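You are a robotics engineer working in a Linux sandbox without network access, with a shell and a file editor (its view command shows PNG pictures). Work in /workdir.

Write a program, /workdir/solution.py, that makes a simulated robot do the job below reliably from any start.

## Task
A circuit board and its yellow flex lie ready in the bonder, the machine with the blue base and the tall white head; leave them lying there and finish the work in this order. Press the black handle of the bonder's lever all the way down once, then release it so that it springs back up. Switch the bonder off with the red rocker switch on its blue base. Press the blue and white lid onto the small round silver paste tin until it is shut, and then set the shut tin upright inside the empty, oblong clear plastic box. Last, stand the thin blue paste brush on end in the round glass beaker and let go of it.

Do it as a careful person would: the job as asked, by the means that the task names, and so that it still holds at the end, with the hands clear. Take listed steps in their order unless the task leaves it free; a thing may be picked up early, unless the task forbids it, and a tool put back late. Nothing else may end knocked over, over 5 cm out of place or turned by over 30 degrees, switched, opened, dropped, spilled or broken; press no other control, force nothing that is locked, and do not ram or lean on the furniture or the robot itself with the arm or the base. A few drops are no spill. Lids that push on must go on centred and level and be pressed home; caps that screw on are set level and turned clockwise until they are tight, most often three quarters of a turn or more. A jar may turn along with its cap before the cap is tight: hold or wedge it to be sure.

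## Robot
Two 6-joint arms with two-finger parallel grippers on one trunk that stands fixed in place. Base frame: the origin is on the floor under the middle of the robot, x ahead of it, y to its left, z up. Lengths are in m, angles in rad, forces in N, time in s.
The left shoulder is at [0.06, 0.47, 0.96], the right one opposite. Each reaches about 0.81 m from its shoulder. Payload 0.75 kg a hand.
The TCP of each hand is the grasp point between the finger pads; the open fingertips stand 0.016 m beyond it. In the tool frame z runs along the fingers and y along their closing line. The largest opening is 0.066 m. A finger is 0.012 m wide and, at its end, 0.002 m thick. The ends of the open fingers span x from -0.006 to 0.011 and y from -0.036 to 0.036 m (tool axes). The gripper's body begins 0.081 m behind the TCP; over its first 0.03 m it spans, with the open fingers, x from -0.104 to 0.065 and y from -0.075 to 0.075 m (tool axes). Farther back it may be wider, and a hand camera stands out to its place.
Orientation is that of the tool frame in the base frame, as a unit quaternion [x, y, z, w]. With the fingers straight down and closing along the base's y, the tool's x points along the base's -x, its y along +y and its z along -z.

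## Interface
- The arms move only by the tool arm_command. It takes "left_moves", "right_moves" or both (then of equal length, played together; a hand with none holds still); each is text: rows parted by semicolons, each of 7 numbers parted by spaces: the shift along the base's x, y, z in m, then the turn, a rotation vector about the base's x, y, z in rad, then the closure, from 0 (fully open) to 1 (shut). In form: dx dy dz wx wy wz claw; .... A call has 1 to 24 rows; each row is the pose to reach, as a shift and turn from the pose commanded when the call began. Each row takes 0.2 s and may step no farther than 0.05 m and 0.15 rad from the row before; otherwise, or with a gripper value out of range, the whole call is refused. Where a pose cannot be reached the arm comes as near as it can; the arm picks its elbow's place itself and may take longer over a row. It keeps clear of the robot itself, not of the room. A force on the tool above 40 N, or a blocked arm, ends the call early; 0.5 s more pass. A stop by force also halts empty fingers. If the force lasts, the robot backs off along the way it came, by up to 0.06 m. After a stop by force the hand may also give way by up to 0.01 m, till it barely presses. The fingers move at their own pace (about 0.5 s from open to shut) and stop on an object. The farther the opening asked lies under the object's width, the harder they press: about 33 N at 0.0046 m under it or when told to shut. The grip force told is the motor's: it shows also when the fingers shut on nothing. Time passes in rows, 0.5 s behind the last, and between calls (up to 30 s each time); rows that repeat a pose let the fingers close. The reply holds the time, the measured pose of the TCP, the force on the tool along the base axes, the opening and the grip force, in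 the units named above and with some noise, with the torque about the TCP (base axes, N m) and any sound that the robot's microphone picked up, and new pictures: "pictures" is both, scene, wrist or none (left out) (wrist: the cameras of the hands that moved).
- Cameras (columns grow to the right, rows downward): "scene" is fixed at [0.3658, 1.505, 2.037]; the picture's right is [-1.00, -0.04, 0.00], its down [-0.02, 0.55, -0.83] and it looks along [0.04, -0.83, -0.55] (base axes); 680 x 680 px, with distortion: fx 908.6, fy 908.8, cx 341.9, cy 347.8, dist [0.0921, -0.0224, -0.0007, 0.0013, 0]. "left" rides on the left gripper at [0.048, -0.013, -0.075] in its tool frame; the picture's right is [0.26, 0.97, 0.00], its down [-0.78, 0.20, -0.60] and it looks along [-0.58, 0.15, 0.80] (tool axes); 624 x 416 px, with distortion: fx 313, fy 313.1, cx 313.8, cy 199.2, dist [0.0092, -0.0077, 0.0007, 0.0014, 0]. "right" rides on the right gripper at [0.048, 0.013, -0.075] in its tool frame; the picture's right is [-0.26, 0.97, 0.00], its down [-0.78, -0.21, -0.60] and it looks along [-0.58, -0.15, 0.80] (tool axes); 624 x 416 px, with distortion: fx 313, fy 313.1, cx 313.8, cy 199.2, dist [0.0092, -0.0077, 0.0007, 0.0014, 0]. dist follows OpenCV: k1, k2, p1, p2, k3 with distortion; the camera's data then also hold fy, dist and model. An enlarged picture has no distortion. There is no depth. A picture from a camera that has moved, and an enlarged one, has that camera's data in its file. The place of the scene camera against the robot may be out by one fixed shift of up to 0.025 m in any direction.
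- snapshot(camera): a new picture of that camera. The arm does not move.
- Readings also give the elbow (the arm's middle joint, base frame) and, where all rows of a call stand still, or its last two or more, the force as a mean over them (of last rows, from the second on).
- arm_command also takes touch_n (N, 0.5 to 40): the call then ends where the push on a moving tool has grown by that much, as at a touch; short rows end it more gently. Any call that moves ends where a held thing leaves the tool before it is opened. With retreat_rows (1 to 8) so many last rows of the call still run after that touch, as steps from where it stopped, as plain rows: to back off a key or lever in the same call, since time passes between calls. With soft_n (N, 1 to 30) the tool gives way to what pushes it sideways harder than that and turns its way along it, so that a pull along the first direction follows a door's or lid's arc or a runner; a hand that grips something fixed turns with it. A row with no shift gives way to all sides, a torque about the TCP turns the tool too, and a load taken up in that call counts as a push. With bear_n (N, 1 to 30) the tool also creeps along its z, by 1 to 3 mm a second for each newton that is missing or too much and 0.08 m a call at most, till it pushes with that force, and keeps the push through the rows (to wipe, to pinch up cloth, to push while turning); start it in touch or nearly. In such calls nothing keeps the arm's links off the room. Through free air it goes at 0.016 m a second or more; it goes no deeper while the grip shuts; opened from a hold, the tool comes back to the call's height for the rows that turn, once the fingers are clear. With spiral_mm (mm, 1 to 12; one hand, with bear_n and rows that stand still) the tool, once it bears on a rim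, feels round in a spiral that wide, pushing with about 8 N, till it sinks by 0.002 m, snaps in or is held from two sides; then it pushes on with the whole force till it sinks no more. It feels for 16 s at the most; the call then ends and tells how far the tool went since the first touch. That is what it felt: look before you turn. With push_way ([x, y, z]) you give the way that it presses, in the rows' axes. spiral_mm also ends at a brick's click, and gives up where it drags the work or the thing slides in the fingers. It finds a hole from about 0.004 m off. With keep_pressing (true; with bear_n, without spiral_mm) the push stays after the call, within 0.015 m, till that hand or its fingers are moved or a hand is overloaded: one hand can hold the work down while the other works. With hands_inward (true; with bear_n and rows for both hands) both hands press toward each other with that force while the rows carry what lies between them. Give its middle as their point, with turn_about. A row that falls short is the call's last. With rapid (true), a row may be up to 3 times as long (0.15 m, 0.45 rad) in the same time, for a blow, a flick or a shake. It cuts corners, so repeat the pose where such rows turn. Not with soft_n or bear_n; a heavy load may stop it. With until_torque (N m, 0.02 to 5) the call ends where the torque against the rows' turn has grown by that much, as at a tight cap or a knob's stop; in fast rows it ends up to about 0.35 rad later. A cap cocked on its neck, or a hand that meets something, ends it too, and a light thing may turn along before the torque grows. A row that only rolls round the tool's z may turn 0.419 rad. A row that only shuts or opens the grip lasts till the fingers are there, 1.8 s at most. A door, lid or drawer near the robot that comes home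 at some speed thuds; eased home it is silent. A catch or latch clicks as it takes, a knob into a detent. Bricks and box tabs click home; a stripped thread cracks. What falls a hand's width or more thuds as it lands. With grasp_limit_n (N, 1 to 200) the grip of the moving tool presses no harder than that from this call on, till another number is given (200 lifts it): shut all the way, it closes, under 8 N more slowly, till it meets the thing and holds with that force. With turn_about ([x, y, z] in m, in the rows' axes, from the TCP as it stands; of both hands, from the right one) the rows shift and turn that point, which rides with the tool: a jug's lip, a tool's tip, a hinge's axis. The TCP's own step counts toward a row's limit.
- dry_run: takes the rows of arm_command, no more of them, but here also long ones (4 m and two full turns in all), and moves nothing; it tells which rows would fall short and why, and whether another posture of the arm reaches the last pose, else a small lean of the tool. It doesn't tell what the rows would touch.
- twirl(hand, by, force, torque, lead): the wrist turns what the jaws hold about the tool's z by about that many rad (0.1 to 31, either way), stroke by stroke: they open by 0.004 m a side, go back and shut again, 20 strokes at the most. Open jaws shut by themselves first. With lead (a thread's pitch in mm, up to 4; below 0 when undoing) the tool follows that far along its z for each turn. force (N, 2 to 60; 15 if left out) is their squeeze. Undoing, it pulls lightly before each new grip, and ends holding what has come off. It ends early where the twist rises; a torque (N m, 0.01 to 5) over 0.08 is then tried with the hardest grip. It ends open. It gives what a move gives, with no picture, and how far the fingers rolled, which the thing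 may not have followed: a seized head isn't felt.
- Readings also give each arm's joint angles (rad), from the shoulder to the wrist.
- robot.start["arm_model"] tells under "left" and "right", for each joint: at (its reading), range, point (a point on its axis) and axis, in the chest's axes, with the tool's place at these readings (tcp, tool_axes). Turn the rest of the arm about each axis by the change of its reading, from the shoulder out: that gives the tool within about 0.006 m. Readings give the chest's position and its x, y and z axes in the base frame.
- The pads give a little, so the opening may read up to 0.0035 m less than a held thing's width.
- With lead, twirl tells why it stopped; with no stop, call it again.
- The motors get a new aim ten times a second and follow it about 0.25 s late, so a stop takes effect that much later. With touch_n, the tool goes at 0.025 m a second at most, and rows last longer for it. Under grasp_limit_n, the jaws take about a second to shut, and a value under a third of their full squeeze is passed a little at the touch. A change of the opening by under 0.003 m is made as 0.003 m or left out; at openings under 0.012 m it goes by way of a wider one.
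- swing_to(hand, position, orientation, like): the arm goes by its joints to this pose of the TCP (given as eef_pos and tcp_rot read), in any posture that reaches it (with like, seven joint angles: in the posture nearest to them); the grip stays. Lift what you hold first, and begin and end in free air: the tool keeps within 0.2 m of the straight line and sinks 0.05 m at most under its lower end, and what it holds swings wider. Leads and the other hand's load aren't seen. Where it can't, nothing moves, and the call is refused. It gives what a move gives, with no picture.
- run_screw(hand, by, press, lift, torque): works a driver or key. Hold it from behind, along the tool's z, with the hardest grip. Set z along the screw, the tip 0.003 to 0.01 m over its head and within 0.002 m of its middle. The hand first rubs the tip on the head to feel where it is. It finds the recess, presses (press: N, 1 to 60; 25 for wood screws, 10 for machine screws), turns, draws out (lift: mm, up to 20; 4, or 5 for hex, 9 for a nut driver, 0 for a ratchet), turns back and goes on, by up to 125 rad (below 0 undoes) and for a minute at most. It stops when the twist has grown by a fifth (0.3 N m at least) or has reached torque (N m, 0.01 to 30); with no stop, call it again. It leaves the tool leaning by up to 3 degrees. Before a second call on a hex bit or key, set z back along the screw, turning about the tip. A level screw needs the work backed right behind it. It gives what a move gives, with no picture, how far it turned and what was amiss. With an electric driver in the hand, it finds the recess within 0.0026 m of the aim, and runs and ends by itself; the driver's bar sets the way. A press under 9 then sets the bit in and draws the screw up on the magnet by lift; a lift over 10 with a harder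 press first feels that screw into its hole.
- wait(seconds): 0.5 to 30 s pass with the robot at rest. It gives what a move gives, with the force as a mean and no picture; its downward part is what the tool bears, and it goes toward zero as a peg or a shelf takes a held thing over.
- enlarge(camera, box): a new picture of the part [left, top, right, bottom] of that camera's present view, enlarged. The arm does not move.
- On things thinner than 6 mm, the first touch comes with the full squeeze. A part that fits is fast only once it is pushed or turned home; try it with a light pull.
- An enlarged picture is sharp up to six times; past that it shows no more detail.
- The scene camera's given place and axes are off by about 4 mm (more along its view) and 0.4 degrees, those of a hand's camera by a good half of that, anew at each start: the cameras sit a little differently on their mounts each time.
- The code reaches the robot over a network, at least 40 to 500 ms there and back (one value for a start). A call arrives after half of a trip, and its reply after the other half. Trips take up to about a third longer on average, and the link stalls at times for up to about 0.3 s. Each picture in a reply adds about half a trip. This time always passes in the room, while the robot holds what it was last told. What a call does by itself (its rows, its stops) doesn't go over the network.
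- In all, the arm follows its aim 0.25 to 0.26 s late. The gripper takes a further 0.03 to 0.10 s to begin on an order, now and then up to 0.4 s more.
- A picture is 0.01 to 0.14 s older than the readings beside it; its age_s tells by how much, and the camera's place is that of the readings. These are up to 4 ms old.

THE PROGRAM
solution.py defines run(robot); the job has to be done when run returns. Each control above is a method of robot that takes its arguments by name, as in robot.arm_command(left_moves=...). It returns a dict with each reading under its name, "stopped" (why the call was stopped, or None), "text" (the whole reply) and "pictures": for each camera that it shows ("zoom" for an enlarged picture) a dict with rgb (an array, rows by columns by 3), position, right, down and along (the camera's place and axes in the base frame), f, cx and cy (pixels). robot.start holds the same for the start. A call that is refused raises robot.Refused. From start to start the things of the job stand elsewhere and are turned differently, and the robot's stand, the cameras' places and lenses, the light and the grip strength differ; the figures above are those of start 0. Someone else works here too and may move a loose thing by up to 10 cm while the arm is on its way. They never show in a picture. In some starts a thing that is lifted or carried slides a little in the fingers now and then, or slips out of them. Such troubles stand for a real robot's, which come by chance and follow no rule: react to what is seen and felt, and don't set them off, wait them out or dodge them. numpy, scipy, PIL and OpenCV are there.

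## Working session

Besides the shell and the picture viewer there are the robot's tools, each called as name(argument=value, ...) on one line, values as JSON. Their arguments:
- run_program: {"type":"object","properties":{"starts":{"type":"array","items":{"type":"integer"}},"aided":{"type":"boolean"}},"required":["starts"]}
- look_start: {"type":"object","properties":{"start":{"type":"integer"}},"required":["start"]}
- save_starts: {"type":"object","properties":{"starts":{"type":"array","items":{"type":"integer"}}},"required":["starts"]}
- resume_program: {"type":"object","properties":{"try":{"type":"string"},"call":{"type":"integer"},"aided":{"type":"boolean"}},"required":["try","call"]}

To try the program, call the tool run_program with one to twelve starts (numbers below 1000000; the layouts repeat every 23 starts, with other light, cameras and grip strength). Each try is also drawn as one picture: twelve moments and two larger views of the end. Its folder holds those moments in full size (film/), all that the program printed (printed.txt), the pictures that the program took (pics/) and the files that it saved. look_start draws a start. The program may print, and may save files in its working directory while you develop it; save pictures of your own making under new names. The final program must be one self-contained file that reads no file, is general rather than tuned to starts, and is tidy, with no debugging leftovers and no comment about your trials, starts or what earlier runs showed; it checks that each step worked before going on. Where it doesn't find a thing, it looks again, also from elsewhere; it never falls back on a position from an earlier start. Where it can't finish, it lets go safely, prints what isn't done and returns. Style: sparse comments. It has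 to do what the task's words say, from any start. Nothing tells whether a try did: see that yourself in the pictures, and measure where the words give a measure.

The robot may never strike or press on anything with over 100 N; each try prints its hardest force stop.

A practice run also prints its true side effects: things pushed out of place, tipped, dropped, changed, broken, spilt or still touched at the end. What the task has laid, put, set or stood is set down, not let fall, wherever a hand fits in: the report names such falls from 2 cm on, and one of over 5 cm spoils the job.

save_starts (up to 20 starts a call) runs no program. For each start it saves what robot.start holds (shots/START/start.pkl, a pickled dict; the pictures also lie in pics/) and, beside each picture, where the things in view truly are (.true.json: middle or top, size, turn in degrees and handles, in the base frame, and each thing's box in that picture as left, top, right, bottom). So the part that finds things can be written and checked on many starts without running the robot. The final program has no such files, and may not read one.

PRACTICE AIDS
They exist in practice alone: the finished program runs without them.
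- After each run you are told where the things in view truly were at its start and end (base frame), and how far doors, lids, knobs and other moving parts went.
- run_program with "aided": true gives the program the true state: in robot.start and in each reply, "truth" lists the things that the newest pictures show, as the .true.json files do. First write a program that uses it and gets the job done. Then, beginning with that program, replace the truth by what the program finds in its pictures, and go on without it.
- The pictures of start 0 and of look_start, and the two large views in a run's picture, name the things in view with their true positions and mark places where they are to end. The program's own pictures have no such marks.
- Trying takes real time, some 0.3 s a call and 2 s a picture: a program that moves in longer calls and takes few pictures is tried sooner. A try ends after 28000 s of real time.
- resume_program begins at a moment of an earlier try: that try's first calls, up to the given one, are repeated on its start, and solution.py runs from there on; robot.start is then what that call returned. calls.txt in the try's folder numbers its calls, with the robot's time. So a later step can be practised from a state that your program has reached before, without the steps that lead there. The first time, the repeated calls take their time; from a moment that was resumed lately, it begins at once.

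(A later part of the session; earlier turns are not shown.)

```bash
cd /workdir; cat parts/00_head.py parts/05_sizes.py parts/10_view.py parts/20_kin.py parts/30_hand.py
```

```text
"""Work the bonder, shut and box the paste tin, and stand the brush in the beaker."""
import collections
import functools
import itertools

import cv2
import numpy as np
from scipy import ndimage
from scipy.optimize import least_squares
from scipy.spatial.transform import Rotation

X, Y, Z = np.eye(3)
FINGERS_DOWN = np.diag([-1.0, 1.0, -1.0])


def unit(v):
    v = np.asarray(v, float)
    return v / np.linalg.norm(v, axis=-1, keepdims=True)


def norm(v):
    return np.linalg.norm(v, axis=-1)


def rot(vector):
    return cv2.Rodrigues(np.asarray(vector, float))[0]


def rotvec(matrix):
    return Rotation.from_matrix(matrix).as_rotvec()


def heading(angle):
    return np.array([np.cos(angle), np.sin(angle), 0.0])


def bearing(v):
    return np.arctan2(v[1], v[0])


def wrap(angle, period=2 * np.pi):
    return (angle + period / 2) % period - period / 2


def attitude(yaw, lean, roll=0.0):
    """Tool axes with the fingers leaning from straight down toward the heading yaw."""
    return rot(Z * yaw) @ rot(-Y * lean) @ FINGERS_DOWN @ rot(Z * roll)


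def turn_onto(a, b):
    """The least turn that takes the direction a onto b."""
    axis = np.cross(a, b)
    return rot(axis * np.arctan2(norm(axis), a @ b) / max(norm(axis), 1e-12))


# ---------------------------------------------------------------- sizes of the things

LID_RADIUS, LID_HEIGHT, LABEL_RADIUS = 0.028, 0.009, 0.02305
TIN_RADIUS, TIN_WALL, TIN_HEIGHT, SHUT_HEIGHT = 0.0249, 0.0013, 0.016, 0.0185
BOX_HALF, BOX_CORNER, BOX_HEIGHT, BOX_FLOOR = np.array([0.077, 0.0413]), 0.022, 0.06, 0.004
BEAKER_RADIUS, BEAKER_HEIGHT, BEAKER_FLOOR = 0.0343, 0.094, 0.006
BRUSH_END, BRUSH_FERRULE, BRUSH_BRISTLES, BRUSH_RADIUS = 0.1125, 0.052, 0.082, 0.0045

# The bonder's parts, from its switch: x toward its back, y to the left, z up.
SWITCH_HEIGHT, BASE_FRONT = 0.055, -0.03
HANDLE, HANDLE_RADIUS, HANDLE_HALF = np.array([-0.045, -0.288, 0.339]), 0.012, 0.0425
PIVOT, LEVER_TRAVEL = np.array([0.105, -0.258, 0.234]), np.radians(62)


def circle(radius, count=72):
    angles = (np.arange(count) + 0.01) * 2 * np.pi / count
    return radius * np.c_[np.cos(angles), np.sin(angles), np.zeros(count)]


def evenly(ring, count):
    ring = np.vstack([ring, ring[:1]])
    run = np.r_[0, np.cumsum(norm(np.diff(ring, axis=0)))]
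    return np.array([np.interp(np.arange(count) * run[-1] / count, run, column) for column in ring.T]).T


def tangents_of(ring):
    return unit(np.roll(ring, -1, axis=0) - np.roll(ring, 1, axis=0))


# Each loose thing's outline, about its foot. The brush's x runs toward the bristles.
HEIGHT = {"lid": LID_HEIGHT, "tin": TIN_HEIGHT, "shut tin": SHUT_HEIGHT,
          "box": BOX_HEIGHT, "beaker": BEAKER_HEIGHT, "brush": BRUSH_RADIUS}
OUTLINE = {"lid": circle(LABEL_RADIUS), "tin": circle(TIN_RADIUS), "shut tin": circle(LABEL_RADIUS),
           "box": evenly(circle(BOX_CORNER) + np.sign(circle(1)) * np.r_[BOX_HALF - BOX_CORNER, 0], 96),
           "beaker": circle(BEAKER_RADIUS), "brush": np.outer(np.linspace(-BRUSH_END, BRUSH_END, 45), X)}
LABELLED = ("lid", "shut tin")


def outline_of(name, place, yaw=0.0):
    return place + HEIGHT[name] * Z + OUTLINE[name] @ rot(Z * yaw).T


def body_of(name):
    """Balls (x, y, z, radius) that cover a thing that can be carried."""
    radius = BRUSH_RADIUS if name == "brush" else HEIGHT[name] / 2
    centres = (OUTLINE[name][::2] if name == "brush" else circle(LID_RADIUS - radius, 16)) + radius * Z
    return np.c_[centres, np.full(len(centres), radius)]


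# ---------------------------------------------------------------- pictures

def blur(image, sigma):
    return cv2.GaussianBlur(np.asarray(image, np.float32), (0, 0), sigma)


def sample(image, pixels):
    grid = np.clip(pixels, -1e4, 1e4).astype(np.float32)
    values = cv2.remap(image, grid.reshape(len(grid), -1, 2), None, cv2.INTER_LINEAR,
                       borderMode=cv2.BORDER_REPLICATE)
    return values.reshape(pixels.shape[:-1] + image.shape[2:])


def camera_axes(picture):
    u, _, vt = np.linalg.svd(np.array([picture[k] for k in ("right", "down", "along")], float).T)
    return u @ vt


class View:
    """A picture with the place of its camera and a mask of what the robot itself hides."""

    def __init__(self, picture, position, axes):
        self.rgb = np.asarray(picture["rgb"], np.float32)
        self.position, self.axes = np.array(position, float), axes
        self.size = np.array(self.rgb.shape[1::-1])
        self.focal = np.array([picture["f"], picture.get("fy", picture["f"])], float)
        self.middle = np.array([picture["cx"], picture["cy"]], float)
        self.dist = np.array(picture.get("dist", np.zeros(5)), float)
        self.free = np.zeros(self.rgb.shape[:2], np.float32)
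        self.free[2:-2, 2:-2] = 1

    def distortion(self, n):
        k1, k2, p1, p2, k3 = self.dist
        x, y = n[..., 0], n[..., 1]
        r2 = np.minimum(x * x + y * y, 3)
        return n * (r2 * (k1 + r2 * (k2 + r2 * k3)))[..., None] + np.stack(
            [2 * p1 * x * y + p2 * (r2 + 2 * x * x), 2 * p2 * x * y + p1 * (r2 + 2 * y * y)], axis=-1)

    def pixels(self, points):
        v = (points - self.position) @ self.axes
        n = v[..., :2] / np.maximum(v[..., 2:], 0.004)
        return (n + self.distortion(n) if self.dist.any() else n) * self.focal + self.middle

    def rays(self, pixels):
        n = seen = (pixels - self.middle) / self.focal
        for _ in range(4):
            n = seen - self.distortion(n)
        return unit(n @ self.axes[:, :2].T + self.axes[:, 2])

    def on_plane(self, pixels, point, normal=Z):
        rays = self.rays(pixels)
        return self.position + rays * ((point - self.position) @ normal / (rays @ normal))[..., None]

    def scale(self, point):
        """Pixels per metre at that point."""
        return self.focal[0] / max((point - self.position) @ self.axes[:, 2], 0.01)

    def hide(self, points, margin=0):
        hull = cv2.convexHull(np.clip(self.pixels(points), -2e4, 2e4).astype(np.int32))
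        cv2.fillConvexPoly(self.free, hull, 0)
        cv2.polylines(self.free, [hull], True, 0, 1 + 2 * int(margin))

    def shows(self, points):
        return sample(self.free, self.pixels(points)) > 0.5

    def frame(self, points):
        """A box of the picture's shape that holds the points with some room to spare."""
        pixels = np.clip(self.pixels(points), 0, self.size)
        size = self.size * np.clip(((np.ptp(pixels, axis=0) * 1.15 + 24) / self.size).max(), 1 / 6, 1)
        corner = np.clip((pixels.min(axis=0) + pixels.max(axis=0) - size) / 2, 0, self.size - size)
        return [int(value) for value in np.r_[corner, corner + size]]

    def chroma(self, first, second, sigma=1.0):
        """Logarithm of the ratio of two colour channels, which shadows change little."""
        return np.log((blur(self.rgb[..., first], sigma) + 4) / (blur(self.rgb[..., second], sigma) + 4))


def falling_edge(profiles, step):
    width = max(1.0 / step, 1.0)
    return -ndimage.gaussian_filter1d(profiles, width, order=1, axis=1) * width * 2.5


def fit_outline(view, image, outline, guess, spread, reaches, least, response=falling_edge):
    """Fit outline(x) -> (points, tangents), bright on its left, to the image.

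    Gives x, the share of the outline that was confirmed and the share that is in view.
    """
    x, confirmed, visible = np.array(guess, float), 0.0, 0.0
    for reach in reaches:
        points, tangents = outline(x)
        pixels = view.pixels(points)
        normals = unit(view.pixels(points + 1e-4 * tangents) - pixels + 1e-12)[:, ::-1] * [-1, 1]
        steps = np.linspace(-reach, reach, 61)
        grid = pixels[:, None] + steps[:, None] * normals[:, None]
        strength = response(sample(image, grid), reach / 30) * (sample(view.free, grid) > 0.5)
        visible = view.shows(points).mean()
        used = (strength.max(axis=1) > least) & view.shows(points)
        if used.sum() < 8:
            return x, 0.0, visible
        edges = (pixels + steps[strength.argmax(axis=1), None] * normals)[used]
        slack = max(reach / 8, 0.5)

        def misses(y):
            return np.sum((view.pixels(outline(y)[0][used]) - edges) * normals[used], axis=1) / slack

        def residuals(y):
            m = misses(y)
            return np.r_[np.sign(m) * np.sqrt(np.log1p(m * m)), (y - guess) / spread]

        x = least_squares(residuals, x, x_scale=spread, max_nfev=15, xtol=1e-5, ftol=1e-4).x
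        confirmed = np.sum(np.abs(misses(x)) < 2.5) / len(points)
    return x, confirmed, visible


# ---------------------------------------------------------------- arm geometry

UPPER_ARM, FOREARM, HAND_LENGTH, ELBOW_OFFSET, FINGERTIP = 0.3059, 0.3, 0.1997, 0.196, 0.016


@functools.cache
def hand_balls(opening, camera_y):
    """Balls (x, y, z, radius) in the tool frame that cover the hand; the fingertips come last."""
    balls = [(0.054, camera_y * 1.1, -0.083, 0.015), (0, 0, -0.125, 0.036), (0, 0, -0.16, 0.036)]
    balls += [(x, y, z, 0.022) for x, z in ((-0.05, -0.12), (-0.075, -0.12), (-0.1, -0.112))
              for y in (-0.014, 0.014)]
    balls += [(x, y, -0.088, 0.017) for x in (-0.02, 0.0, 0.02) for y in (-0.025, 0, 0.025)]
    for side in (-1, 1):
        balls += [(x, side * y, -0.088, 0.015) for x in (-0.012, 0.012) for y in (0.045, 0.064)]
        for z, spread, radius in ((-0.008, 0.008, 0.006), (-0.022, 0.01, 0.009),
                                  (-0.038, 0.012, 0.013), (-0.058, 0.012, 0.02)):
            balls += [(0.003 + x, side * (opening / 2 + radius), z, radius) for x in (-spread, spread)]
    return np.array(balls + [(0.0045, side * (opening / 2 + 0.002), 0.009, 0.006) for side in (-1, 1)])


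class Linkage:
    """Kinematics of one arm: base yaw, shoulder, elbow, forearm roll, wrist pitch, wrist roll."""

    def __init__(self, model, chest):
        self.shoulder = np.array(chest) + model["point"][1]
        self.low, self.high = np.delete(np.array(model["range"]), 2, axis=0).T
        mirror = np.sign(model["axis"][0][2])
        self.signs = np.array([mirror, 1, 1, mirror, 1, mirror])

    def solve(self, p, axes, near=None):
        """Joint angles for a tool pose, or None where it is out of reach."""
        wrist = p - HAND_LENGTH * axes[:, 2]
        d = wrist - self.shoulder
        span = norm(d)
        if not 0.12 < span < UPPER_ARM + FOREARM - 0.003:
            return None
        yaw = bearing(d)
        upper = np.arccos(d[2] / span) - np.arccos(
            (UPPER_ARM ** 2 + span ** 2 - FOREARM ** 2) / (2 * UPPER_ARM * span))
        bend = np.arccos((span ** 2 - UPPER_ARM ** 2 - FOREARM ** 2) / (2 * UPPER_ARM * FOREARM))
        m = (rot(Z * yaw) @ rot(Y * (upper + bend))).T @ axes
        q = np.array([yaw, upper - ELBOW_OFFSET, bend + ELBOW_OFFSET, np.arctan2(m[1, 2], m[0, 2]),
                      np.arccos(np.clip(m[2, 2], -1, 1)), np.arctan2(m[2, 1], -m[2, 0])])
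        if near is not None:
            flipped = q * [1, 1, 1, 1, -1, 1] + [0, 0, 0, np.pi, 0, np.pi]
            q = near + min(wrap(q - near), wrap(flipped - near), key=norm)
        if np.any(q < self.low + 0.03) or np.any(q > self.high - 0.03):
            return None
        return q

    def pose(self, q):
        """Tool position and axes, elbow and wrist at the joint angles q."""
        upper = q[1] + ELBOW_OFFSET
        elbow = self.shoulder + UPPER_ARM * (np.sin(upper) * heading(q[0]) + np.cos(upper) * Z)
        forearm = rot(Z * q[0]) @ rot(Y * (q[1] + q[2]))
        wrist = elbow + FOREARM * forearm[:, 2]
        axes = forearm @ rot(Z * q[3]) @ rot(Y * q[4]) @ rot(Z * q[5])
        return wrist + HAND_LENGTH * axes[:, 2], axes, elbow, wrist

    def jacobian(self, q, point=(0, 0, 0)):
        """Shift of a point of the tool for a turn of each joint."""
        places = [p + axes @ point for p, axes, _, _ in map(self.pose, [q, *(q + 1e-5 * np.eye(6))])]
        return (np.array(places[1:]) - places[0]).T / 1e-5


def block(centre, yaw, half):
    axes = rot(Z * yaw)

    def distance(points):
        d = np.abs((points - centre) @ axes) - half
        return norm(np.maximum(d, 0)) + np.minimum(d.max(axis=1), 0)
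    return distance


def rod(a, b, radius):
    def distance(points):
        t = np.clip((points - a) @ (b - a) / ((b - a) @ (b - a)), 0, 1)
        return norm(points - a - t[:, None] * (b - a)) - radius
    return distance


def post(foot, radius, height):
    return tub(foot, 0.0, np.zeros(2), 0.0, radius, height)


def tub(foot, yaw, half, corner, wall, height):
    """Upright walls that stand on a rectangle with round corners."""
    axes = rot(Z * yaw)

    def distance(points):
        flat = np.abs((points - foot) @ axes)[:, :2] - half + corner
        outside = norm(np.maximum(flat, 0)) + np.minimum(flat.max(axis=1), 0) - corner
        d = np.c_[np.abs(outside) - wall, points[:, 2] - foot[2] - height]
        return norm(np.maximum(d, 0)) + np.minimum(d.max(axis=1), 0)
    return distance


# ---------------------------------------------------------------- one arm and its camera

OPEN = 0.066
PAD = np.array([0.0045, 0.0, 0.0])
FINGER = np.array([[0.0203, 0.0237, -0.04], [0.0092, -0.0004, 0.0154],
                   [-0.0007, -0.0007, 0.0147], [-0.0194, 0.0042, -0.04]])
KNUCKLE = np.array([[x, y, z] for x in (0.031, -0.025) for y in (0, 0.028) for z in (-0.036, -0.065)])
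NO_LOAD = np.zeros((0, 4))
STIFFNESS = np.array([250.0, 145.0, 250.0, 80.0, 60.0, 15.0])


class Trouble(Exception):
    """A move or a step did not go as meant."""


def finger_parts(opening):
    return [(part + Y * opening / 2) * [1, side, 1] for part in (FINGER, KNUCKLE) for side in (-1, 1)]


class Hand:
    """An arm with its gripper and camera. Poses are true ones, as far as the calibration knows."""

    def __init__(self, robot, side):
        start = robot.start
        self.robot, self.side = robot, side
        self.told = Linkage(start["arm_model"][side], start["chest position"])
        self.arm = Linkage(start["arm_model"][side], start["chest position"])
        self.offsets = np.zeros(6)
        self.learnt_lag = np.zeros((2, 6))
        self.claw, self.heard, self.hitch = 0.0, "", None
        self.held, self.hold, self.other = None, None, None
        self.read(start)
        self.home = self.angles
        self.aim = self.told.pose(self.angles + 0.3 * self.lag(self.angles, np.zeros(6)))[:2]
        axes = Rotation.from_quat(start[side + "_tcp_rot"]).as_matrix()
        picture = start["pictures"][side]
        self.told_lens = axes.T @ (picture["position"] - np.array(start[side + "_eef_pos"]))
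        self.lens, self.lens_axes = self.told_lens, axes.T @ camera_axes(picture)

    @property
    def q(self):
        return self.angles + self.offsets

    @property
    def p(self):
        return self.arm.pose(self.q)[0]

    @property
    def axes(self):
        return self.arm.pose(self.q)[1]

    @property
    def parked(self):
        return np.abs(self.angles - self.home).max() < 0.1

    @property
    def held_pose(self):
        """Foot and axes of the held thing; hold is the tool's pose in that thing's frame."""
        frame = self.axes @ self.hold[1].T
        return self.p - frame @ self.hold[0], frame

    @property
    def load(self):
        if not self.held:
            return NO_LOAD
        body = body_of(self.held)
        return np.c_[(body[:, :3] - self.hold[0]) @ self.hold[1], body[:, 3]]

    def read(self, reply):
        angles = np.delete(reply[self.side + "_joint angles"], 2) * self.told.signs
        miss = reply[self.side + "_eef_pos"] - self.told.pose(angles)[0]
        jacobian = self.told.jacobian(angles)
        self.angles = angles + jacobian.T @ np.linalg.solve(jacobian @ jacobian.T + 1e-3 * np.eye(3), miss)
        self.opening = reply[self.side + "_opening"]
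        self.heard += reply.get("heard") or ""
        self.force = np.array(reply.get(self.side + "_mean force", reply[self.side + "_contact_force"]))

    def lag(self, angles, way):
        """How far the command must lie off a joint that rests (0) or moves either way (-1, 1)."""
        _, _, elbow, wrist = self.told.pose(angles)
        reach, forearm = norm((wrist - self.told.shoulder)[:2]), norm((wrist - elbow)[:2])
        sag = np.array([0, -0.034 * reach, -0.023 * forearm, 0, 0, 0])
        friction = np.array([0.002, 0.008 + 0.02 * reach, 0.009, 0.002, 0.003, 0.003])
        back, forth = self.learnt_lag
        return sag + way * friction + (back + forth) / 2 + way * (forth - back) / 2

    def send(self, path):
        """Command a list of joint readings, cut into rows. Tells whether it ran to its end."""
        poses = [self.aim]
        for angles in path:
            (p0, axes0), (p1, axes1) = poses[-1], self.told.pose(angles)[:2]
            turn = rotvec(axes1 @ axes0.T)
            count = int(max(norm(p1 - p0) / 0.048, norm(turn) / 0.145)) + 1
            poses += [(p0 + (p1 - p0) * k / count, rot(turn * k / count) @ axes0) for k in range(1, count + 1)]
        for first in range(1, len(poses), 24):
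            if not self.send_poses(poses[first:first + 24]):
                return False
        return True

    def send_poses(self, poses):
        rows = [np.r_[p - self.aim[0], rotvec(axes @ self.aim[1].T), self.claw] for p, axes in poses]
        text = ";".join(" ".join(f"{value:.6f}" for value in row) for row in rows)
        reply = self.robot.arm_command(**{self.side + "_moves": text})
        self.read(reply)
        self.aim = poses[-1]
        self.hitch = reply["stopped"] or ("a row fell short" if "out of reach" in reply["text"] else None)
        if self.hitch:
            self.learnt_lag = np.zeros((2, 6))
            torque = self.told.jacobian(self.angles, -HAND_LENGTH * Z).T @ self.force
            self.aim = self.told.pose(self.angles + self.lag(self.angles, np.zeros(6)) - torque / STIFFNESS)[:2]
        elif "leant on" in reply["text"]:
            self.hitch = "it leant on something"
        return not self.hitch

    def follow(self, path, free=True):
        """Move through joint angles, leading each joint by its friction, and come to rest."""
        last, way, commands = self.angles, np.zeros(6), []
        for angles in np.array(path) - self.offsets:
            moved = np.abs(angles - last) > 0.001
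            way, last = np.where(moved, np.sign(angles - last), way), np.where(moved, angles, last)
            commands.append(angles + self.lag(angles, way))
        if not self.send(commands + commands[-1:] * 2 + [angles + self.lag(angles, 0 * way)]):
            raise Trouble(f"{self.side} arm: {self.hitch}")
        if free:
            short = 0.6 * np.clip(angles - self.angles, -0.02, 0.02)
            shares = 0.3 + 0.7 * np.array([way < 0, way > 0])
            self.learnt_lag = np.clip(self.learnt_lag + shares * short, -0.06, 0.06)
            if norm(self.told.pose(angles)[0] - self.told.pose(self.angles)[0]) > 0.04:
                raise Trouble(f"the {self.side} arm is held back")

    def relax(self):
        """Take the strain off whatever the hand bears on."""
        self.follow([self.q], free=False)

    def solve(self, p, axes, near=True):
        q = self.arm.solve(p, axes, self.q if near else None)
        if q is None:
            raise Trouble(f"a pose is out of the {self.side} arm's reach")
        return q

    def line(self, p, axes, step=0.012, free=True):
        p0, axes0 = self.p, self.axes
        turn = rotvec(axes @ axes0.T)
        count = int(max(norm(p - p0) / step, norm(turn) / 0.1)) + 1
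        self.follow([self.solve(p0 + (p - p0) * t, rot(turn * t) @ axes0)
                     for t in np.arange(1, count + 1) / count], free)

    def settle(self, p, axes, within=0.001):
        learnt = self.learnt_lag
        for _ in range(7):
            if norm((self.p - p) * [1, 1, 0.5]) < within and norm(rotvec(self.axes @ axes.T)) < 0.015:
                return
            self.line(p, axes)
        if norm(self.p - p) > 0.003:
            self.learnt_lag = learnt
            self.relax()

    def touch_down(self, p, axes):
        """Sink over p in short steps until something bears the hand."""
        for _ in range(9):
            height = self.p[2]
            self.line(np.r_[p[:2], height - 0.006], axes, 0.004, free=False)
            if height - self.p[2] < 0.0015:
                break
        self.relax()

    def grip(self, opening):
        self.claw = float(np.clip(1 - opening / OPEN, 0, 1))
        if not self.send_poses([self.aim] * 3) and not self.send_poses([self.aim] * 3):
            raise Trouble(f"{self.side} fingers: {self.hitch}")

    def push(self, strains, point):
        """For each (posture, force) in turn, command the strain with which that point of the tool bears down."""
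        return self.send([q - self.offsets + self.lag(q - self.offsets, np.zeros(6))
                          - self.arm.jacobian(q, point)[2] * force / STIFFNESS for q, force in strains])

    def sight(self, picture=None, at_load=False):
        """The camera's view in the tool frame, with the fingers and the load masked."""
        view = View(picture or self.robot.start["pictures"][self.side], self.lens, self.lens_axes)
        margin = 0.0012 * view.scale(PAD)
        for part in finger_parts(self.opening):
            view.hide(part, margin)
        if self.held and not at_load:
            load = self.load
            view.hide(np.vstack([load[:, :3] + load[:, 3:] * way @ self.hold[1]
                                 for way in itertools.product((-0.8, 0.8), (-0.8, 0.8), (-1, 1))]), margin)
        return view

    def view(self, picture, angles, at_load=False):
        p, axes = self.arm.pose(angles + self.offsets)[:2]
        view = self.sight(picture, at_load)
        view.position, view.axes = p + axes @ self.lens, axes @ self.lens_axes
        return view

    def snapshot(self):
        return self.robot.snapshot(camera=self.side)["pictures"][self.side]

    def look(self, points=None, at_load=False):
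        """A new view, enlarged about the points if any are given."""
        if points is None:
            picture = self.snapshot()
        else:
            box = self.sight().frame((points - self.p) @ self.axes)
            picture = self.robot.enlarge(camera=self.side, box=box)["pictures"]["zoom"]
        view = self.view(picture, self.angles, at_load)
        for part in finger_parts(self.other.opening):
            corners = self.other.p + part @ self.other.axes.T
            if ((corners - view.position) @ view.axes[:, 2]).min() > 0.1:
                view.hide(corners, 0.005 * view.scale(corners[0]))
        return view

    def calibrate_lens(self, pictures):
        """Place the camera against the open fingers by their outline."""
        points, tangents = [], []
        for side in (-1, 1):
            corners = (FINGER + Y * OPEN / 2) * [1, side, 1]
            for a, b, span in zip(corners, corners[1:], ((0.35, 0.95, 20), (0.2, 0.8, 10), (0.05, 0.8, 20))):
                points += [a + t * (b - a) for t in np.linspace(*span)]
                tangents += [side * unit(b - a)] * span[2]
        points, tangents, shifts = np.array(points), np.array(tangents), []
        for picture in pictures:
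            view = View(picture, self.told_lens, self.lens_axes)
            x, confirmed, _ = fit_outline(
                view, -np.sqrt(blur(view.rgb[..., 1], 0.7) + 25), lambda y: (points @ rot(y[3:]).T + y[:3], tangents),
                np.zeros(6), np.repeat([0.002, 0.003], 3), (22, 9, 4), 0.4)
            if confirmed > 0.75:
                shifts.append(x[:3] + np.cross(x[3:], FINGERTIP * Z))
        if shifts:
            self.lens = self.told_lens - np.median(shifts, axis=0)

    def calibrate_joints(self, pictures, angles):
        """Find the joints' reading offsets from how the room moves between the pictures."""
        first, second, first_rays, second_rays = matched_rays(list(map(self.view, pictures, angles)))
        spread = np.r_[0.001, 0.008, 0.012, 0.05, 0.05, 0.05, np.full(angles.size, 0.0008)]

        def residuals(x, slack):
            poses = [self.told.pose(a) for a in angles + x[:6] + x[6:].reshape(-1, 6)]
            places = np.array([p + axes @ self.lens for p, axes, _, _ in poses])
            turns = np.array([axes @ self.lens_axes for _, axes, _, _ in poses])
            a = np.einsum("nij,nj->ni", turns[first], first_rays)
            b = np.einsum("nij,nj->ni", turns[second], second_rays)
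            base = places[second] - places[first]
            na, nb = np.cross(base, a), np.cross(base, b)
            miss = np.sum(na * b, axis=1) / np.hypot(norm(na), norm(nb)) / slack
            return np.r_[np.sign(miss) * np.sqrt(np.log1p(miss ** 2)), x / spread]

        x = np.zeros(len(spread))
        for slack in (0.02, 0.005, 0.0015):
            x = least_squares(residuals, x, args=(slack,), x_scale=spread, max_nfev=12).x
        self.offsets = x[:6]
        drift = self.told.pose(self.home + self.offsets)[0] - self.told.pose(self.home)[0]
        self.arm.shoulder = self.told.shoulder - drift


def matched_rays(views):
    """Pairs of rays (camera axes) on which two of the views see the same feature."""
    sift, matcher, features = cv2.SIFT_create(600, contrastThreshold=0.015), cv2.BFMatcher(), []
    for view in views:
        mask = cv2.erode(view.free.astype(np.uint8), np.ones((11, 11), np.uint8))
        keys, marks = sift.detectAndCompute(view.rgb.mean(axis=2).astype(np.uint8), mask)
        sharp = [i for i, key in enumerate(keys) if key.size < 12]
        pixels = np.array([keys[i].pt for i in sharp]).reshape(-1, 2) - 0.25
        features.append((view.rays(pixels) @ view.axes, marks[sharp] if len(sharp) > 8 else None))
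    pairs = []
    for i, j in itertools.combinations(range(len(views)), 2):
        (rays_i, marks_i), (rays_j, marks_j) = features[i], features[j]
        if marks_i is None or marks_j is None or norm(views[i].position - views[j].position) < 0.02:
            continue
        base = unit(views[j].position - views[i].position)
        for best, other in matcher.knnMatch(marks_i, marks_j, k=2):
            a, b = rays_i[best.queryIdx], rays_j[best.trainIdx]
            if best.distance < 0.7 * other.distance and abs(
                    np.linalg.det([base, views[i].axes @ a, views[j].axes @ b])) < 0.1:
                pairs.append((i, j, a, b))
    if len(pairs) < 30:
        raise Trouble("a hand camera sees too little to be calibrated")
    return map(np.array, zip(*pairs))
```

```bash
cd /workdir; cat parts/40_find.py parts/50_room.py
```

```text
# ---------------------------------------------------------------- finding things

CELL, BORDER = 0.002, 50
FIELD = np.array([[-0.29, -1.02], [-0.02, 0.1]])
NUDGES = np.vstack([np.outer([0, 0.008, -0.008], Z), circle(0.01, 6), np.outer([0.016, -0.016], Z), circle(0.02, 12)])
Fit = collections.namedtuple("Fit", "place axes in_view score")


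def feature(view, name):
    """An image in which the thing's face, rim or handle is bright."""
    if name in LABELLED:
        return view.chroma(1, 2, 0.7)
    if name == "brush":
        red, _, blue = cv2.split(blur(view.rgb, 0.7))
        lost_in_glare = np.clip((blue - 247) / 5, 0, 1) * np.clip(np.minimum(red - 110, 250 - red) / 100, 0, 0.4)
        return view.chroma(2, 1, 0.7) + lost_in_glare
    if name == "tin":
        return view.chroma(0, 1)
    return np.log(blur(view.rgb[..., 0], 0.7) + 8) if name == "box" else -np.log(blur(view.rgb[..., 1], 0.6) + 8)


def votes(plan, seen, outlines, gap, contrast, ridge):
    """For each of the outlines and each cell of a plan, how much of it shows there as a ridge or a step."""
    def shifted(image, offset):
        return cv2.warpAffine(image, np.c_[np.eye(2), -offset[1::-1] / CELL], image.shape[::-1])

    responses = []
    for outward in circle(gap, 24)[:12 if ridge else 24]:
        inner, outer = shifted(plan, -outward), shifted(plan, outward)
        rise = plan - np.maximum(inner, outer) if ridge else inner - outer
        response = np.clip(rise / contrast - 0.2, 0, 1) * shifted(seen, outward) * shifted(seen, -outward)
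        responses.append((cv2.dilate(response, np.ones((3, 3))) * 3 + response) / 4 if ridge else response)
    rows, columns = np.array(plan.shape) - 2 * BORDER
    totals = np.zeros((len(outlines), rows, columns), np.float32)
    for total, outline in zip(totals, outlines):
        ways = tangents_of(outline)
        bins = np.round(np.arctan2(-ways[:, 0], ways[:, 1]) * 12 / np.pi).astype(int) % len(responses)
        for (i, j), k in zip(np.round(outline[:, :2] / CELL).astype(int) + BORDER, bins):
            total += responses[k][i:i + rows, j:j + columns]
    return totals / len(outlines[0])


def candidates(view, name, room):
    """The likeliest (place, yaw) of a loose thing on the free strip of the bench."""
    xs, ys = (low + (np.arange(2 * (round((high - low) / CELL) + 2 * BORDER)) / 2 - BORDER - 0.25) * CELL
              for low, high in FIELD.T)
    level = [HEIGHT[name] - SWITCH_HEIGHT]
    pixels = view.pixels(room.on_bonder(np.stack(np.meshgrid(xs, ys, level, indexing="ij"), axis=-1)[:, :, 0]))
    yaws = np.arange(48) * np.pi / 48 if name in ("box", "brush") else np.zeros(1)

    def from_above(image):
        return cv2.resize(sample(image, pixels), None, fx=0.5, fy=0.5, interpolation=cv2.INTER_AREA)

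    def tally(kind):
        outline = OUTLINE[kind][::2] * (0.72 if kind == "brush" else 1)
        gap, contrast, ridge = {"lid": (0.0025, 0.3, False), "tin": (0.004, 0.2, False), "box": (0.0055, 0.06, True),
                                "beaker": (0.0035, 0.12, True), "brush": (0.011, 0.25, True)}[kind]
        return votes(from_above(feature(view, kind)), from_above(view.free),
                     [outline @ rot(Z * yaw).T for yaw in yaws], gap, contrast, ridge)

    scores = tally("lid" if name in LABELLED else name)
    best = scores.max(axis=0)
    if name == "tin":
        best -= np.maximum(cv2.dilate(tally("lid")[0], np.ones((7, 7))) - 0.25, 0) * 2
    found = []
    for _ in range(3):
        i, j = np.unravel_index(blur(best, 0.8).argmax(), best.shape)
        if best[i, j] < 0.3:
            break
        place = room.on_bonder(np.r_[FIELD[0] + CELL * np.array([i, j]), -SWITCH_HEIGHT])
        yaw = room.yaw + yaws[scores[:, i, j].argmax()]
        found.append((place + (name == "brush") * heading(yaw) * (BRUSH_END - BRUSH_FERRULE) / 2, yaw))
        cv2.circle(best, (int(j), int(i)), 20 if name in ("box", "brush") else 10, -1, -1)
    return found


def ridge_response(width, trough=0.0):
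    """A bright line of that width; a dark one counts with the weight trough."""
    def response(profiles, step):
        smooth = ndimage.gaussian_filter1d(profiles, max(0.3 * width, 0.7) / step, axis=1)
        k = int(np.clip(1.2 * width / step, 2, 28))
        padded = np.pad(smooth, ((0, 0), (k, k)), mode="edge")
        rises = smooth - np.array([padded[:, :-2 * k], padded[:, 2 * k:]])
        return np.maximum(rises.min(axis=0), -trough * rises.max(axis=0))
    return response


def white_to_blue(profiles, step):
    return np.minimum(falling_edge(profiles[..., 0], step), 4 * falling_edge(profiles[..., 1], step))


def wall_response(widths):
    """The outer of two edges that lie that many pixels apart, with grey inside and green outside."""
    def response(profiles, step):
        def inward(values, pixels):
            places = np.arange(values.shape[1]) - np.reshape(pixels, (-1, 1)) / step
            return ndimage.map_coordinates(values, np.broadcast_arrays(np.arange(len(values))[:, None], places),
                                           order=1, mode="nearest")

        edges = np.minimum(norm(falling_edge(profiles, step)), 0.6) + 0.01
        grey = ndimage.gaussian_filter1d(profiles[..., 0] - profiles[..., 1], 1 / step, axis=1)
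        fall = inward(grey, 1.4 * widths + 2) - inward(grey, -0.4 * widths - 2)
        return np.sqrt(edges * inward(edges, widths)) * np.clip(fall / 0.2, 0, 1)
    return response


def fit_rim(view, name, place, frame, lean=1e-4, slack=0.006):
    """Fit a thing's rim or label near a guess. Gives a fit of its foot and axes, or None."""
    points, tangents = OUTLINE[name], tangents_of(OUTLINE[name])
    centre = place + HEIGHT[name] * frame[:, 2]

    def outline(x, size=1.0):
        turn = (rot(x[3:]) @ frame).T
        return centre + x[:3] + size * points @ turn, tangents @ turn

    scale = view.scale(centre)
    image, width, needed = feature(view, name), 0.0, 0.7
    if name in LABELLED:
        red = blur(view.rgb[..., 0], 0.7)
        white = max(np.percentile(sample(red, view.pixels(outline(np.zeros(6), 0.7)[0])), 70), 20)
        image, least, response = np.dstack([red / white, image]), 0.06, white_to_blue
    elif name == "tin" and TIN_WALL * scale < 4:
        least, response = 0.05, falling_edge
    elif name == "tin":
        outer, inner = (view.pixels(outline(np.zeros(6), size)[0]) for size in (1, 1 - TIN_WALL / TIN_RADIUS))
        widths = np.abs(np.sum((outer - inner) * tangents_of(outer)[:, ::-1] * [1, -1], axis=1))
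        image, least, response = np.log(blur(view.rgb, 0.7) + 6), 0.025, wall_response(widths)
        width = 1.3 * TIN_WALL * scale + 1
    elif name == "box":
        width = 0.004 * scale
        least, response = 0.02, ridge_response(width)
    else:
        width = 0.0018 * scale
        trough, needed = (0.6, 0.5) if width > 3 else (0.0, 0.6)
        least, response = 0.06, ridge_response(width, trough)
    reaches = [max(reach * scale, floor) + 1.2 * width for reach, floor in ((slack, 5), (0.0027, 4), (0.0007, 3))]
    spread = np.array([0.01, 0.01, 0.01, lean, lean, 0.1 if name == "box" else 1e-4])
    x, confirmed, visible = fit_outline(view, image, outline, np.zeros(6), spread, reaches, least, response)
    if confirmed < max(0.15, needed * visible, min(0.3, 0.85 * visible)):
        return None
    if name == "tin":
        inside, outside = (sample(view.chroma(2, 1), view.pixels(outline(x, size)[0])) for size in (0.9, 1.1))
        if np.median(outside - inside) > 0.25:
            return None
    frame = rot(x[3:]) @ frame
    return Fit(centre + x[:3] - HEIGHT[name] * frame[:, 2], frame, visible, confirmed / visible)


def fit_brush(view, middle, axis, normal, turn=0.12):
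    """Fit the brush in a plane near a guess. Gives a fit of its middle and its one axis, or None."""
    along, across = np.arange(-75, 76) * 0.002, np.arange(-45, 46) * 0.001
    handle, _, bristles = parts = [(along > low) & (along < high) for low, high in itertools.pairwise(
        (-BRUSH_END, BRUSH_FERRULE, BRUSH_BRISTLES, BRUSH_END - 0.007))]
    colours = np.dstack([feature(view, "brush") / 0.2, view.chroma(0, 1, 0.7) / 0.2, view.chroma(0, 2, 0.7) / 0.5])
    fits = []
    for angle in np.arange(-turn, turn, 0.015):
        way = rot(normal * angle) @ axis
        points = middle + along[:, None, None] * way + across[:, None] * np.cross(normal, way)
        pixels = view.pixels(points)
        strip, seen = sample(colours, pixels), sample(view.free, pixels)
        ridge = np.clip(strip - np.maximum(np.roll(strip, 12, 1), np.roll(strip, -12, 1)), 0, 1) * seen[..., None]
        evidence = ridge + ndimage.gaussian_filter1d(ridge, 3, axis=1) - 0.6 * seen[..., None]
        score = sum(ndimage.correlate1d(evidence[..., k], part * 1.0, axis=0, mode="constant")
                    for k, part in enumerate(parts)) - (along[:, None] / 0.012) ** 2
        i, j = np.unravel_index(score.argmax(), score.shape)
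        fits.append((score[i, j], points[i, j], way, np.roll(ridge[:, j], 75 - i, 0) > 0.4, np.roll(seen[:, j], 75 - i)))
    score, middle, axis, shown, seen = max(fits, key=lambda fit: fit[0])
    whole = np.abs(along) < BRUSH_END
    if shown[handle, 0].mean() < max(0.06 if shown[bristles, 2].mean() > 0.5 else 0.2, 0.65 * seen[handle].mean()):
        return None
    return Fit(middle, axis, min(seen[whole].mean(), 0.5 + shown[bristles, 2].mean()), score)


def best_fit(fits, in_view):
    """The best of the fits with that much in view; a clear one ends the search."""
    best = None
    for fit in filter(None, fits):
        if fit.in_view > in_view and (not best or fit.score > best.score):
            best = fit
            if best.score > 0.92:
                break
    return best


def measure(view, name, place, yaw, in_view=0.3, nudges=NUDGES[:1]):
    """The place and yaw of a thing that rests near the guess, or None."""
    if view.shows(outline_of(name, place, yaw)).mean() < 0.8 * in_view:
        return None
    if name == "brush":
        middle, axis = place + BRUSH_RADIUS * Z, heading(yaw)
        fit = fit_brush(view, middle, axis, Z)
        other = fit and fit_brush(view, middle - (BRUSH_END - BRUSH_FERRULE) * axis, -axis, Z)
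        fit = other if other and other.in_view > 0.7 and other.score > fit.score + 3 else fit
        return (fit.place - BRUSH_RADIUS * Z, bearing(fit.axes)) if fit and fit.in_view > in_view else None
    fits = (fit_rim(view, name, place + nudge, rot(Z * yaw)) for nudge in nudges)
    fit = best_fit((fit for fit in fits if fit and abs(fit.place[2] - place[2]) < 0.02), in_view)
    return fit and (fit.place, bearing(fit.axes[:, 0]))


def fit_handle(view, centre, yaw):
    """The middle of the lever's handle if it is near the guess, or None."""
    ring = circle(HANDLE_RADIUS, 24) @ rot(X * np.pi / 2)
    ends = np.vstack([ring + HANDLE_HALF * Y, ring - HANDLE_HALF * Y]) @ rot(Z * yaw).T
    hull = cv2.convexHull(view.pixels(centre + ends).astype(np.float32), clockwise=True, returnPoints=False)
    points = evenly(ends[hull[:, 0]], 90)
    reaches = np.maximum(np.array([0.014, 0.005, 0.002]) * view.scale(centre), 3)
    x, confirmed, _ = fit_outline(view, -np.log(blur(view.rgb.mean(axis=2), 1) + 12),
                                  lambda y: (y + points, tangents_of(points)), centre, np.full(3, 0.006), reaches, 0.08)
    return x if confirmed > 0.6 else None


def switch_spots(view):
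    """Pixels of whole red patches that are set in blue, the clearest first."""
    red, blue = view.chroma(0, 1), view.chroma(2, 0) - 2 * np.maximum(0.22 - view.chroma(2, 1), 0)
    mask = ((red > 0.5) & (view.chroma(1, 2) < 0.35) & (view.rgb[..., 0] > 30)).astype(np.uint8)
    _, _, stats, centres = cv2.connectedComponentsWithStats(cv2.morphologyEx(mask, cv2.MORPH_CLOSE, np.ones((5, 5))))
    spots = []
    for area, centre in zip(stats[1:, 4], centres[1:]):
        around = centre + circle(1.25 * np.sqrt(area) + 2, 24)[:, :2]
        share = np.mean(sample(blue, around) > 0.5)
        if area >= 20 and share > 0.5 and sample(view.free, around).min() > 0.5:
            spots.append((share, centre))
    return [centre for _, centre in sorted(spots, key=lambda spot: -spot[0])]


def switch_marks(view, switch):
    """The places of the O and the I on the rocker, as if they lay level with its middle, or None."""
    steps = np.arange(-110, 111) * 0.0002
    grid = switch + steps[:, None, None] * X + steps[:, None] * Y
    redness = sample(view.chroma(0, 1), view.pixels(grid))
    red = (redness > max(0.3, 0.5 * np.percentile(redness, 96))).astype(np.uint8)
    count, labels, stats, _ = cv2.connectedComponentsWithStats(red)
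    if count < 2:
        return None
    rocker = np.zeros_like(red)
    cv2.fillConvexPoly(rocker, cv2.convexHull(cv2.findNonZero(np.uint8(labels == 1 + stats[1:, 4].argmax()))), 1)
    labels, count = ndimage.label(ndimage.binary_fill_holes(cv2.erode(rocker, np.ones((5, 5))) > red))
    marks = sorted((labels == k for k in range(1, count + 1)), key=lambda mark: -mark.sum())[:2]
    places = [grid[mark].mean(axis=0) for mark in marks]
    return places if count > 1 and 0.007 < norm(places[0] - places[1]) < 0.022 else None


def bonder_yaw(views, switch):
    """The turn of the line where the blue base stands on the green bench."""
    yaws = np.radians(np.arange(-60, 60, 0.25))
    grid = np.stack(np.meshgrid(BASE_FRONT + np.arange(-15, 21) * 0.002, np.linspace(-0.41, 0.03, 45),
                                [-SWITCH_HEIGHT], indexing="ij"), axis=-1)[:, :, 0]
    points, scores = switch + np.array([grid @ rot(Z * yaw).T for yaw in yaws]), 0
    for view in views:
        pixels = view.pixels(points)
        green = np.clip(np.minimum(0.25 - view.chroma(2, 1), view.chroma(1, 0) - 0.15) / 0.1, 0, 1)
        bench, seen = sample(green, pixels), sample(view.free, pixels)
        scores = scores + ((bench[:, :-3] - bench[:, 3:]) * seen[:, :-3] * seen[:, 3:]).sum(axis=2)
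    return yaws[blur(scores, 1).max(axis=1).argmax()]


def locate_switch(views, within):
    """The point where most of the views agree on seeing the switch, or None."""
    sights = [(view.position, view.rays(spot)) for view in views for spot in switch_spots(view)[:2]]
    origins, rays = np.reshape(sights, (-1, 2, 3)).transpose(1, 0, 2)
    across = np.eye(3) - rays[:, :, None] * rays[:, None]

    def meet(chosen):
        return np.linalg.solve(across[chosen].sum(axis=0), np.einsum("nij,nj->i", across[chosen], origins[chosen]))

    groups = [norm(np.einsum("nij,nj->ni", across, meet([i, j]) - origins)) < within
              for i, j in itertools.combinations(range(len(rays)), 2)
              if norm(np.cross(rays[i], rays[j])) > 0.2 and norm(origins[i] - origins[j]) > 0.03]
    best = max(groups, key=np.sum, default=np.zeros(0))
    return meet(best) if best.sum() > 1 else None


# ---------------------------------------------------------------- free space

ESCAPES = ((0.05, 0.0), (0.05, 0.03), (0.11, 0.0), (0.11, 0.04), (0.03, 0.09), (0.1, 0.12), (0.17, 0.1))


class Room:
    """What is known of the bench, and moves that keep clear of it."""

    def __init__(self, hands):
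        self.hands = hands
        self.switch, self.yaw = None, 0.0
        self.things = {}
        self.standing = False
        self.loose = ["lid", "tin", "box", "brush", "beaker"]

    @property
    def height(self):
        return self.switch[2] - SWITCH_HEIGHT

    def on_bonder(self, point):
        return self.switch + np.asarray(point) @ rot(Z * self.yaw).T

    def chart(self, views):
        """Put each loose thing where most of the views confirm it."""
        for name in self.loose:
            sightings = [measure(view, name, *guess, 0.7) for view in views for guess in candidates(view, name, self)[:2]]
            sightings = [sighting for sighting in sightings if sighting]
            support = [sum(found is not None and norm(found[0] - place) < 0.015
                           for found in (measure(view, name, place, yaw) for view in views)) for place, yaw in sightings]
            if max(support, default=0) > 1:
                self.things[name] = sightings[np.argmax(support)]

    def survey(self, view, sought=None):
        """Note where the view shows the loose things now, and tell which it shows."""
        seen = []
        for name in self.loose:
            known = self.things.get(name)
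            if not (known or name == sought) or name == "brush" and self.standing:
                continue
            found = known and measure(view, name, *known, 0.5)
            for place, yaw in () if found else candidates(view, name, self):
                if not known or norm(place - known[0]) < 0.15:
                    found = found or measure(view, name, place, yaw, 0.7)
            if found:
                self.things[name] = found
                seen.append(name)
        return seen

    def obstacles(self, hand, without=()):
        def fixed(low, high):
            return block(self.on_bonder(np.add(low, high) / 2), self.yaw, np.subtract(high, low) / 2)

        knob = HANDLE + Y * (PIVOT - HANDLE)
        shapes = {
            "base": [fixed((BASE_FRONT, -0.43, -0.06), (0.25, 0.05, 0.0))],
            "handle": [rod(self.on_bonder(HANDLE - 0.04 * Y), self.on_bonder(knob), HANDLE_RADIUS + 0.002)],
            "machines": [rod(self.on_bonder(knob), self.on_bonder(PIVOT), 0.008),
                         fixed((0.035, -0.43, -0.06), (0.25, 0.05, 0.015)),
                         fixed((0.038, -0.25, 0.18), (0.25, -0.13, 0.305)),
                         fixed((0.065, -0.27, 0.0), (0.25, -0.14, 0.26)),
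                         fixed((0.0, -0.9, -0.06), (0.25, -0.43, -0.005)),
                         fixed((-0.025, -1.3, -0.06), (0.25, -0.9, 0.03)),
                         fixed((0.12, -0.9, -0.06), (0.25, -0.43, 0.16)),
                         fixed((0.01, 0.1, -0.06), (0.25, 0.32, 0.36)),
                         fixed((0.1, -1.4, 0.42), (0.4, 0.4, 0.7))],
            "stand": [block(hand.told.shoulder * [0, 0, 1] - 0.25 * Z, 0, np.array([0.2, 0.65, 0.125]))]}
        for name, (place, yaw) in self.things.items():
            if name == "brush" and self.standing:
                shapes[name] = [rod(place + 0.04 * Z, place + 0.2 * Z + side, 0.015) for side in circle(0.085, 10)]
            elif name == "brush":
                shapes[name] = [rod(*outline_of(name, place, yaw)[[0, -1]], BRUSH_RADIUS)]
            elif name == "box":
                shapes[name] = [tub(place, yaw, BOX_HALF, BOX_CORNER, 0.004, BOX_HEIGHT)]
            elif name == "beaker":
                shapes[name] = [tub(place, yaw, BEAKER_RADIUS, BEAKER_RADIUS, 0.005, BEAKER_HEIGHT)]
            else:
                shapes[name] = [post(place, LID_RADIUS, HEIGHT[name])]
        for other in self.hands:
            shapes["stand"].append(post(other.arm.shoulder, 0.06, 0.03))
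            if other is not hand:
                p, axes, elbow, wrist = other.arm.pose(other.q)
                shapes["other arm"] = [rod(other.arm.shoulder, elbow, 0.06), rod(elbow, wrist, 0.06), rod(wrist, p, 0.07),
                                       rod(wrist, p + axes @ [-0.1, 0, -0.11], 0.05)]
        return [shape for name, group in shapes.items() if name not in without for shape in group]

    def clearance(self, hand, q, shapes, opening=OPEN, working=False):
        """Least gap between the arm and the shapes. At work the fingertips and the load may be on the bench."""
        p, axes, elbow, wrist = hand.arm.pose(q)
        balls = np.vstack([hand_balls(opening, hand.told_lens[1]), NO_LOAD if working else hand.load])
        points = np.vstack([np.linspace(elbow, wrist, 8), p + balls[:, :3] @ axes.T])
        radii = np.r_[np.full(8, 0.045), balls[:, 3]]
        over_bench = points[:, 2] - radii - self.height
        fingers = np.r_[np.zeros(8, bool), balls[:, 2] > -0.03]
        bracket = np.r_[np.zeros(8, bool), balls[:, 0] < -0.06] & ~fingers
        gaps = [(over_bench[~fingers] if working else over_bench).min(),
                2 * (rod(elbow, wrist, 0.022)(points[bracket]) - radii[bracket]).min(),
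                (rod(hand.arm.shoulder, elbow, 0.04)(points[8:]) - radii[8:]).min()]
        return min(gaps + [(shape(points) - radii).min() for shape in shapes])

    def posture(self, hand, p, axes, reserve=0.5):
        """Joint angles for a pose that stay off the limits, the full stretch and the straight wrist."""
        q = hand.arm.solve(p, axes)
        if q is None:
            return None
        angles = q - hand.offsets
        play = min((angles - hand.arm.low).min(), (hand.arm.high - angles).min())
        return q if min(q[4] / 0.3, (q[2] - ELBOW_OFFSET) / 0.44, play / 0.12) > reserve else None

    def route(self, hand, goal, without=()):
        shapes, start = self.obstacles(hand, without), hand.q
        opening = round(hand.opening, 2)

        def gap(q):
            return self.clearance(hand, q, shapes, opening)

        ends = [(hand.arm.pose(q)[0], gap(q) - 0.003) for q in (start, goal)]

        def clear(a, b):
            for q in np.linspace(a, b, int(np.abs((b - a) * [3, 3, 2, 1, 1, 1]).max() / 0.1) + 2):
                p = hand.arm.pose(q)[0]
                if gap(q) < min(margin, *(least + 4 * margin * norm(p - end) for end, least in ends)):
                    return False
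            return True

        def escapes(q):
            p, axes = hand.arm.pose(q)[:2]
            found = [self.posture(hand, p + up * Z - back * heading(q[0]), axes) for up, back in ESCAPES]
            found += [np.r_[q[0], -0.3, 1.75, wrist] for wrist in (q[3:], (0, 1.5, q[5]), (0, 1.5, 0))]
            return [q] + [via for via in found if via is not None and clear(q, via)]

        for margin in (0.03, 0.015, 0.005):
            if clear(start, goal):
                return [start, goal]
            ways = [[start, a, b, goal] for a, b in itertools.product(escapes(start), escapes(goal))]
            for way in sorted(ways, key=lambda w: norm(np.diff(w, axis=0)).sum()):
                if clear(way[1], way[2]):
                    return way
        raise Trouble(f"the {hand.side} arm finds no clear way")

    def travel(self, hand, goal, without=()):
        way, path = self.route(hand, goal, without), []
        for a, b in zip(way, way[1:]):
            poses = [hand.arm.pose(q) for q in np.linspace(a, b, 9)]
            rows = max(max(norm(t[0] - s[0]) / 0.032, norm(rotvec(t[1] @ s[1].T)) / 0.125)
                       for s, t in zip(poses, poses[1:]))
            path += list(np.linspace(a, b, int(max(8 * rows, np.abs(b - a).max() / 0.15)) + 2)[1:]) + [b]
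        hand.follow(path)

    def rate(self, hand, poses, shapes, opening=OPEN):
        """How well the arm can work at all of the poses; below 0 it can't. A plan keeps more in reserve."""
        worst = np.inf
        for p, axes in poses:
            q = self.posture(hand, p, axes, 0.55 if hand.held else 1)
            gap = -1 if q is None else self.clearance(hand, q, shapes, opening, working=True)
            if gap < (-0.003 if hand.held else 0.003):
                return -1
            bend = q[2] - ELBOW_OFFSET
            worst = min(worst, min(gap / 0.025, 1) + min(bend, 0.8) + 2 * min(bend - 0.6, 0) + 0.4 * min(q[4], 0.7)
                        + 0.05 * (6 - abs(q[3]) - abs(q[5])))
        return worst

    def viewpoint(self, hand, points, distance, leans=(0.0, 0.25, 0.5), toward=None, above=0.0, facing=(0.7 * Z,)):
        """A posture near the present one from which the hand's camera sees the points from about that far.

        The line of sight should have at least as long a part along each facing vector as that is long.
        """
        sight, shapes, middle = hand.sight(), self.obstacles(hand), points.mean(axis=0)
        spots = np.array(list(itertools.product((0.2, 0.35, 0.5, 0.65, 0.8), (0.1, 0.2, 0.3, 0.5, 0.7)))) * sight.size
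        offsets = np.vstack([sight.position + sight.rays(spots) * distance * k for k in (1, 1.25, 1.6)])
        radial, options = bearing(middle - hand.arm.shoulder), []
        toward = hand.q if toward is None else toward
        for axes in [hand.arm.pose(toward)[1]] + [attitude(radial + turn, lean) for lean in leans
                                                  for turn in np.arange(-4, 5) * 0.4]:
            places = middle - offsets @ axes.T
            shares = sight.shows((points - places[:, None]) @ axes).mean(axis=1)
            for p, ray, share in zip(places, (offsets - sight.position) @ axes.T, shares):
                q = self.posture(hand, p, axes, 1) if share > max(0.4, shares.max() - 0.25) else None
                if q is not None and p[2] > self.height + above:
                    askew = sum(max(norm(way) - abs(unit(way) @ unit(ray)), 0) for way in facing)
                    options.append((3 * (1 - share) + 0.5 * norm(ray) / distance + 5 * askew
                                    + 0.3 * norm((q - toward) * [2, 2, 1, 1, 1, 1]), q))
        for _, q in sorted(options, key=lambda option: option[0]):
            if self.clearance(hand, q, shapes, round(hand.opening, 2)) > min(0.035, distance / 8):
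                return q
        raise Trouble(f"the {hand.side} camera finds no place to look from")
```

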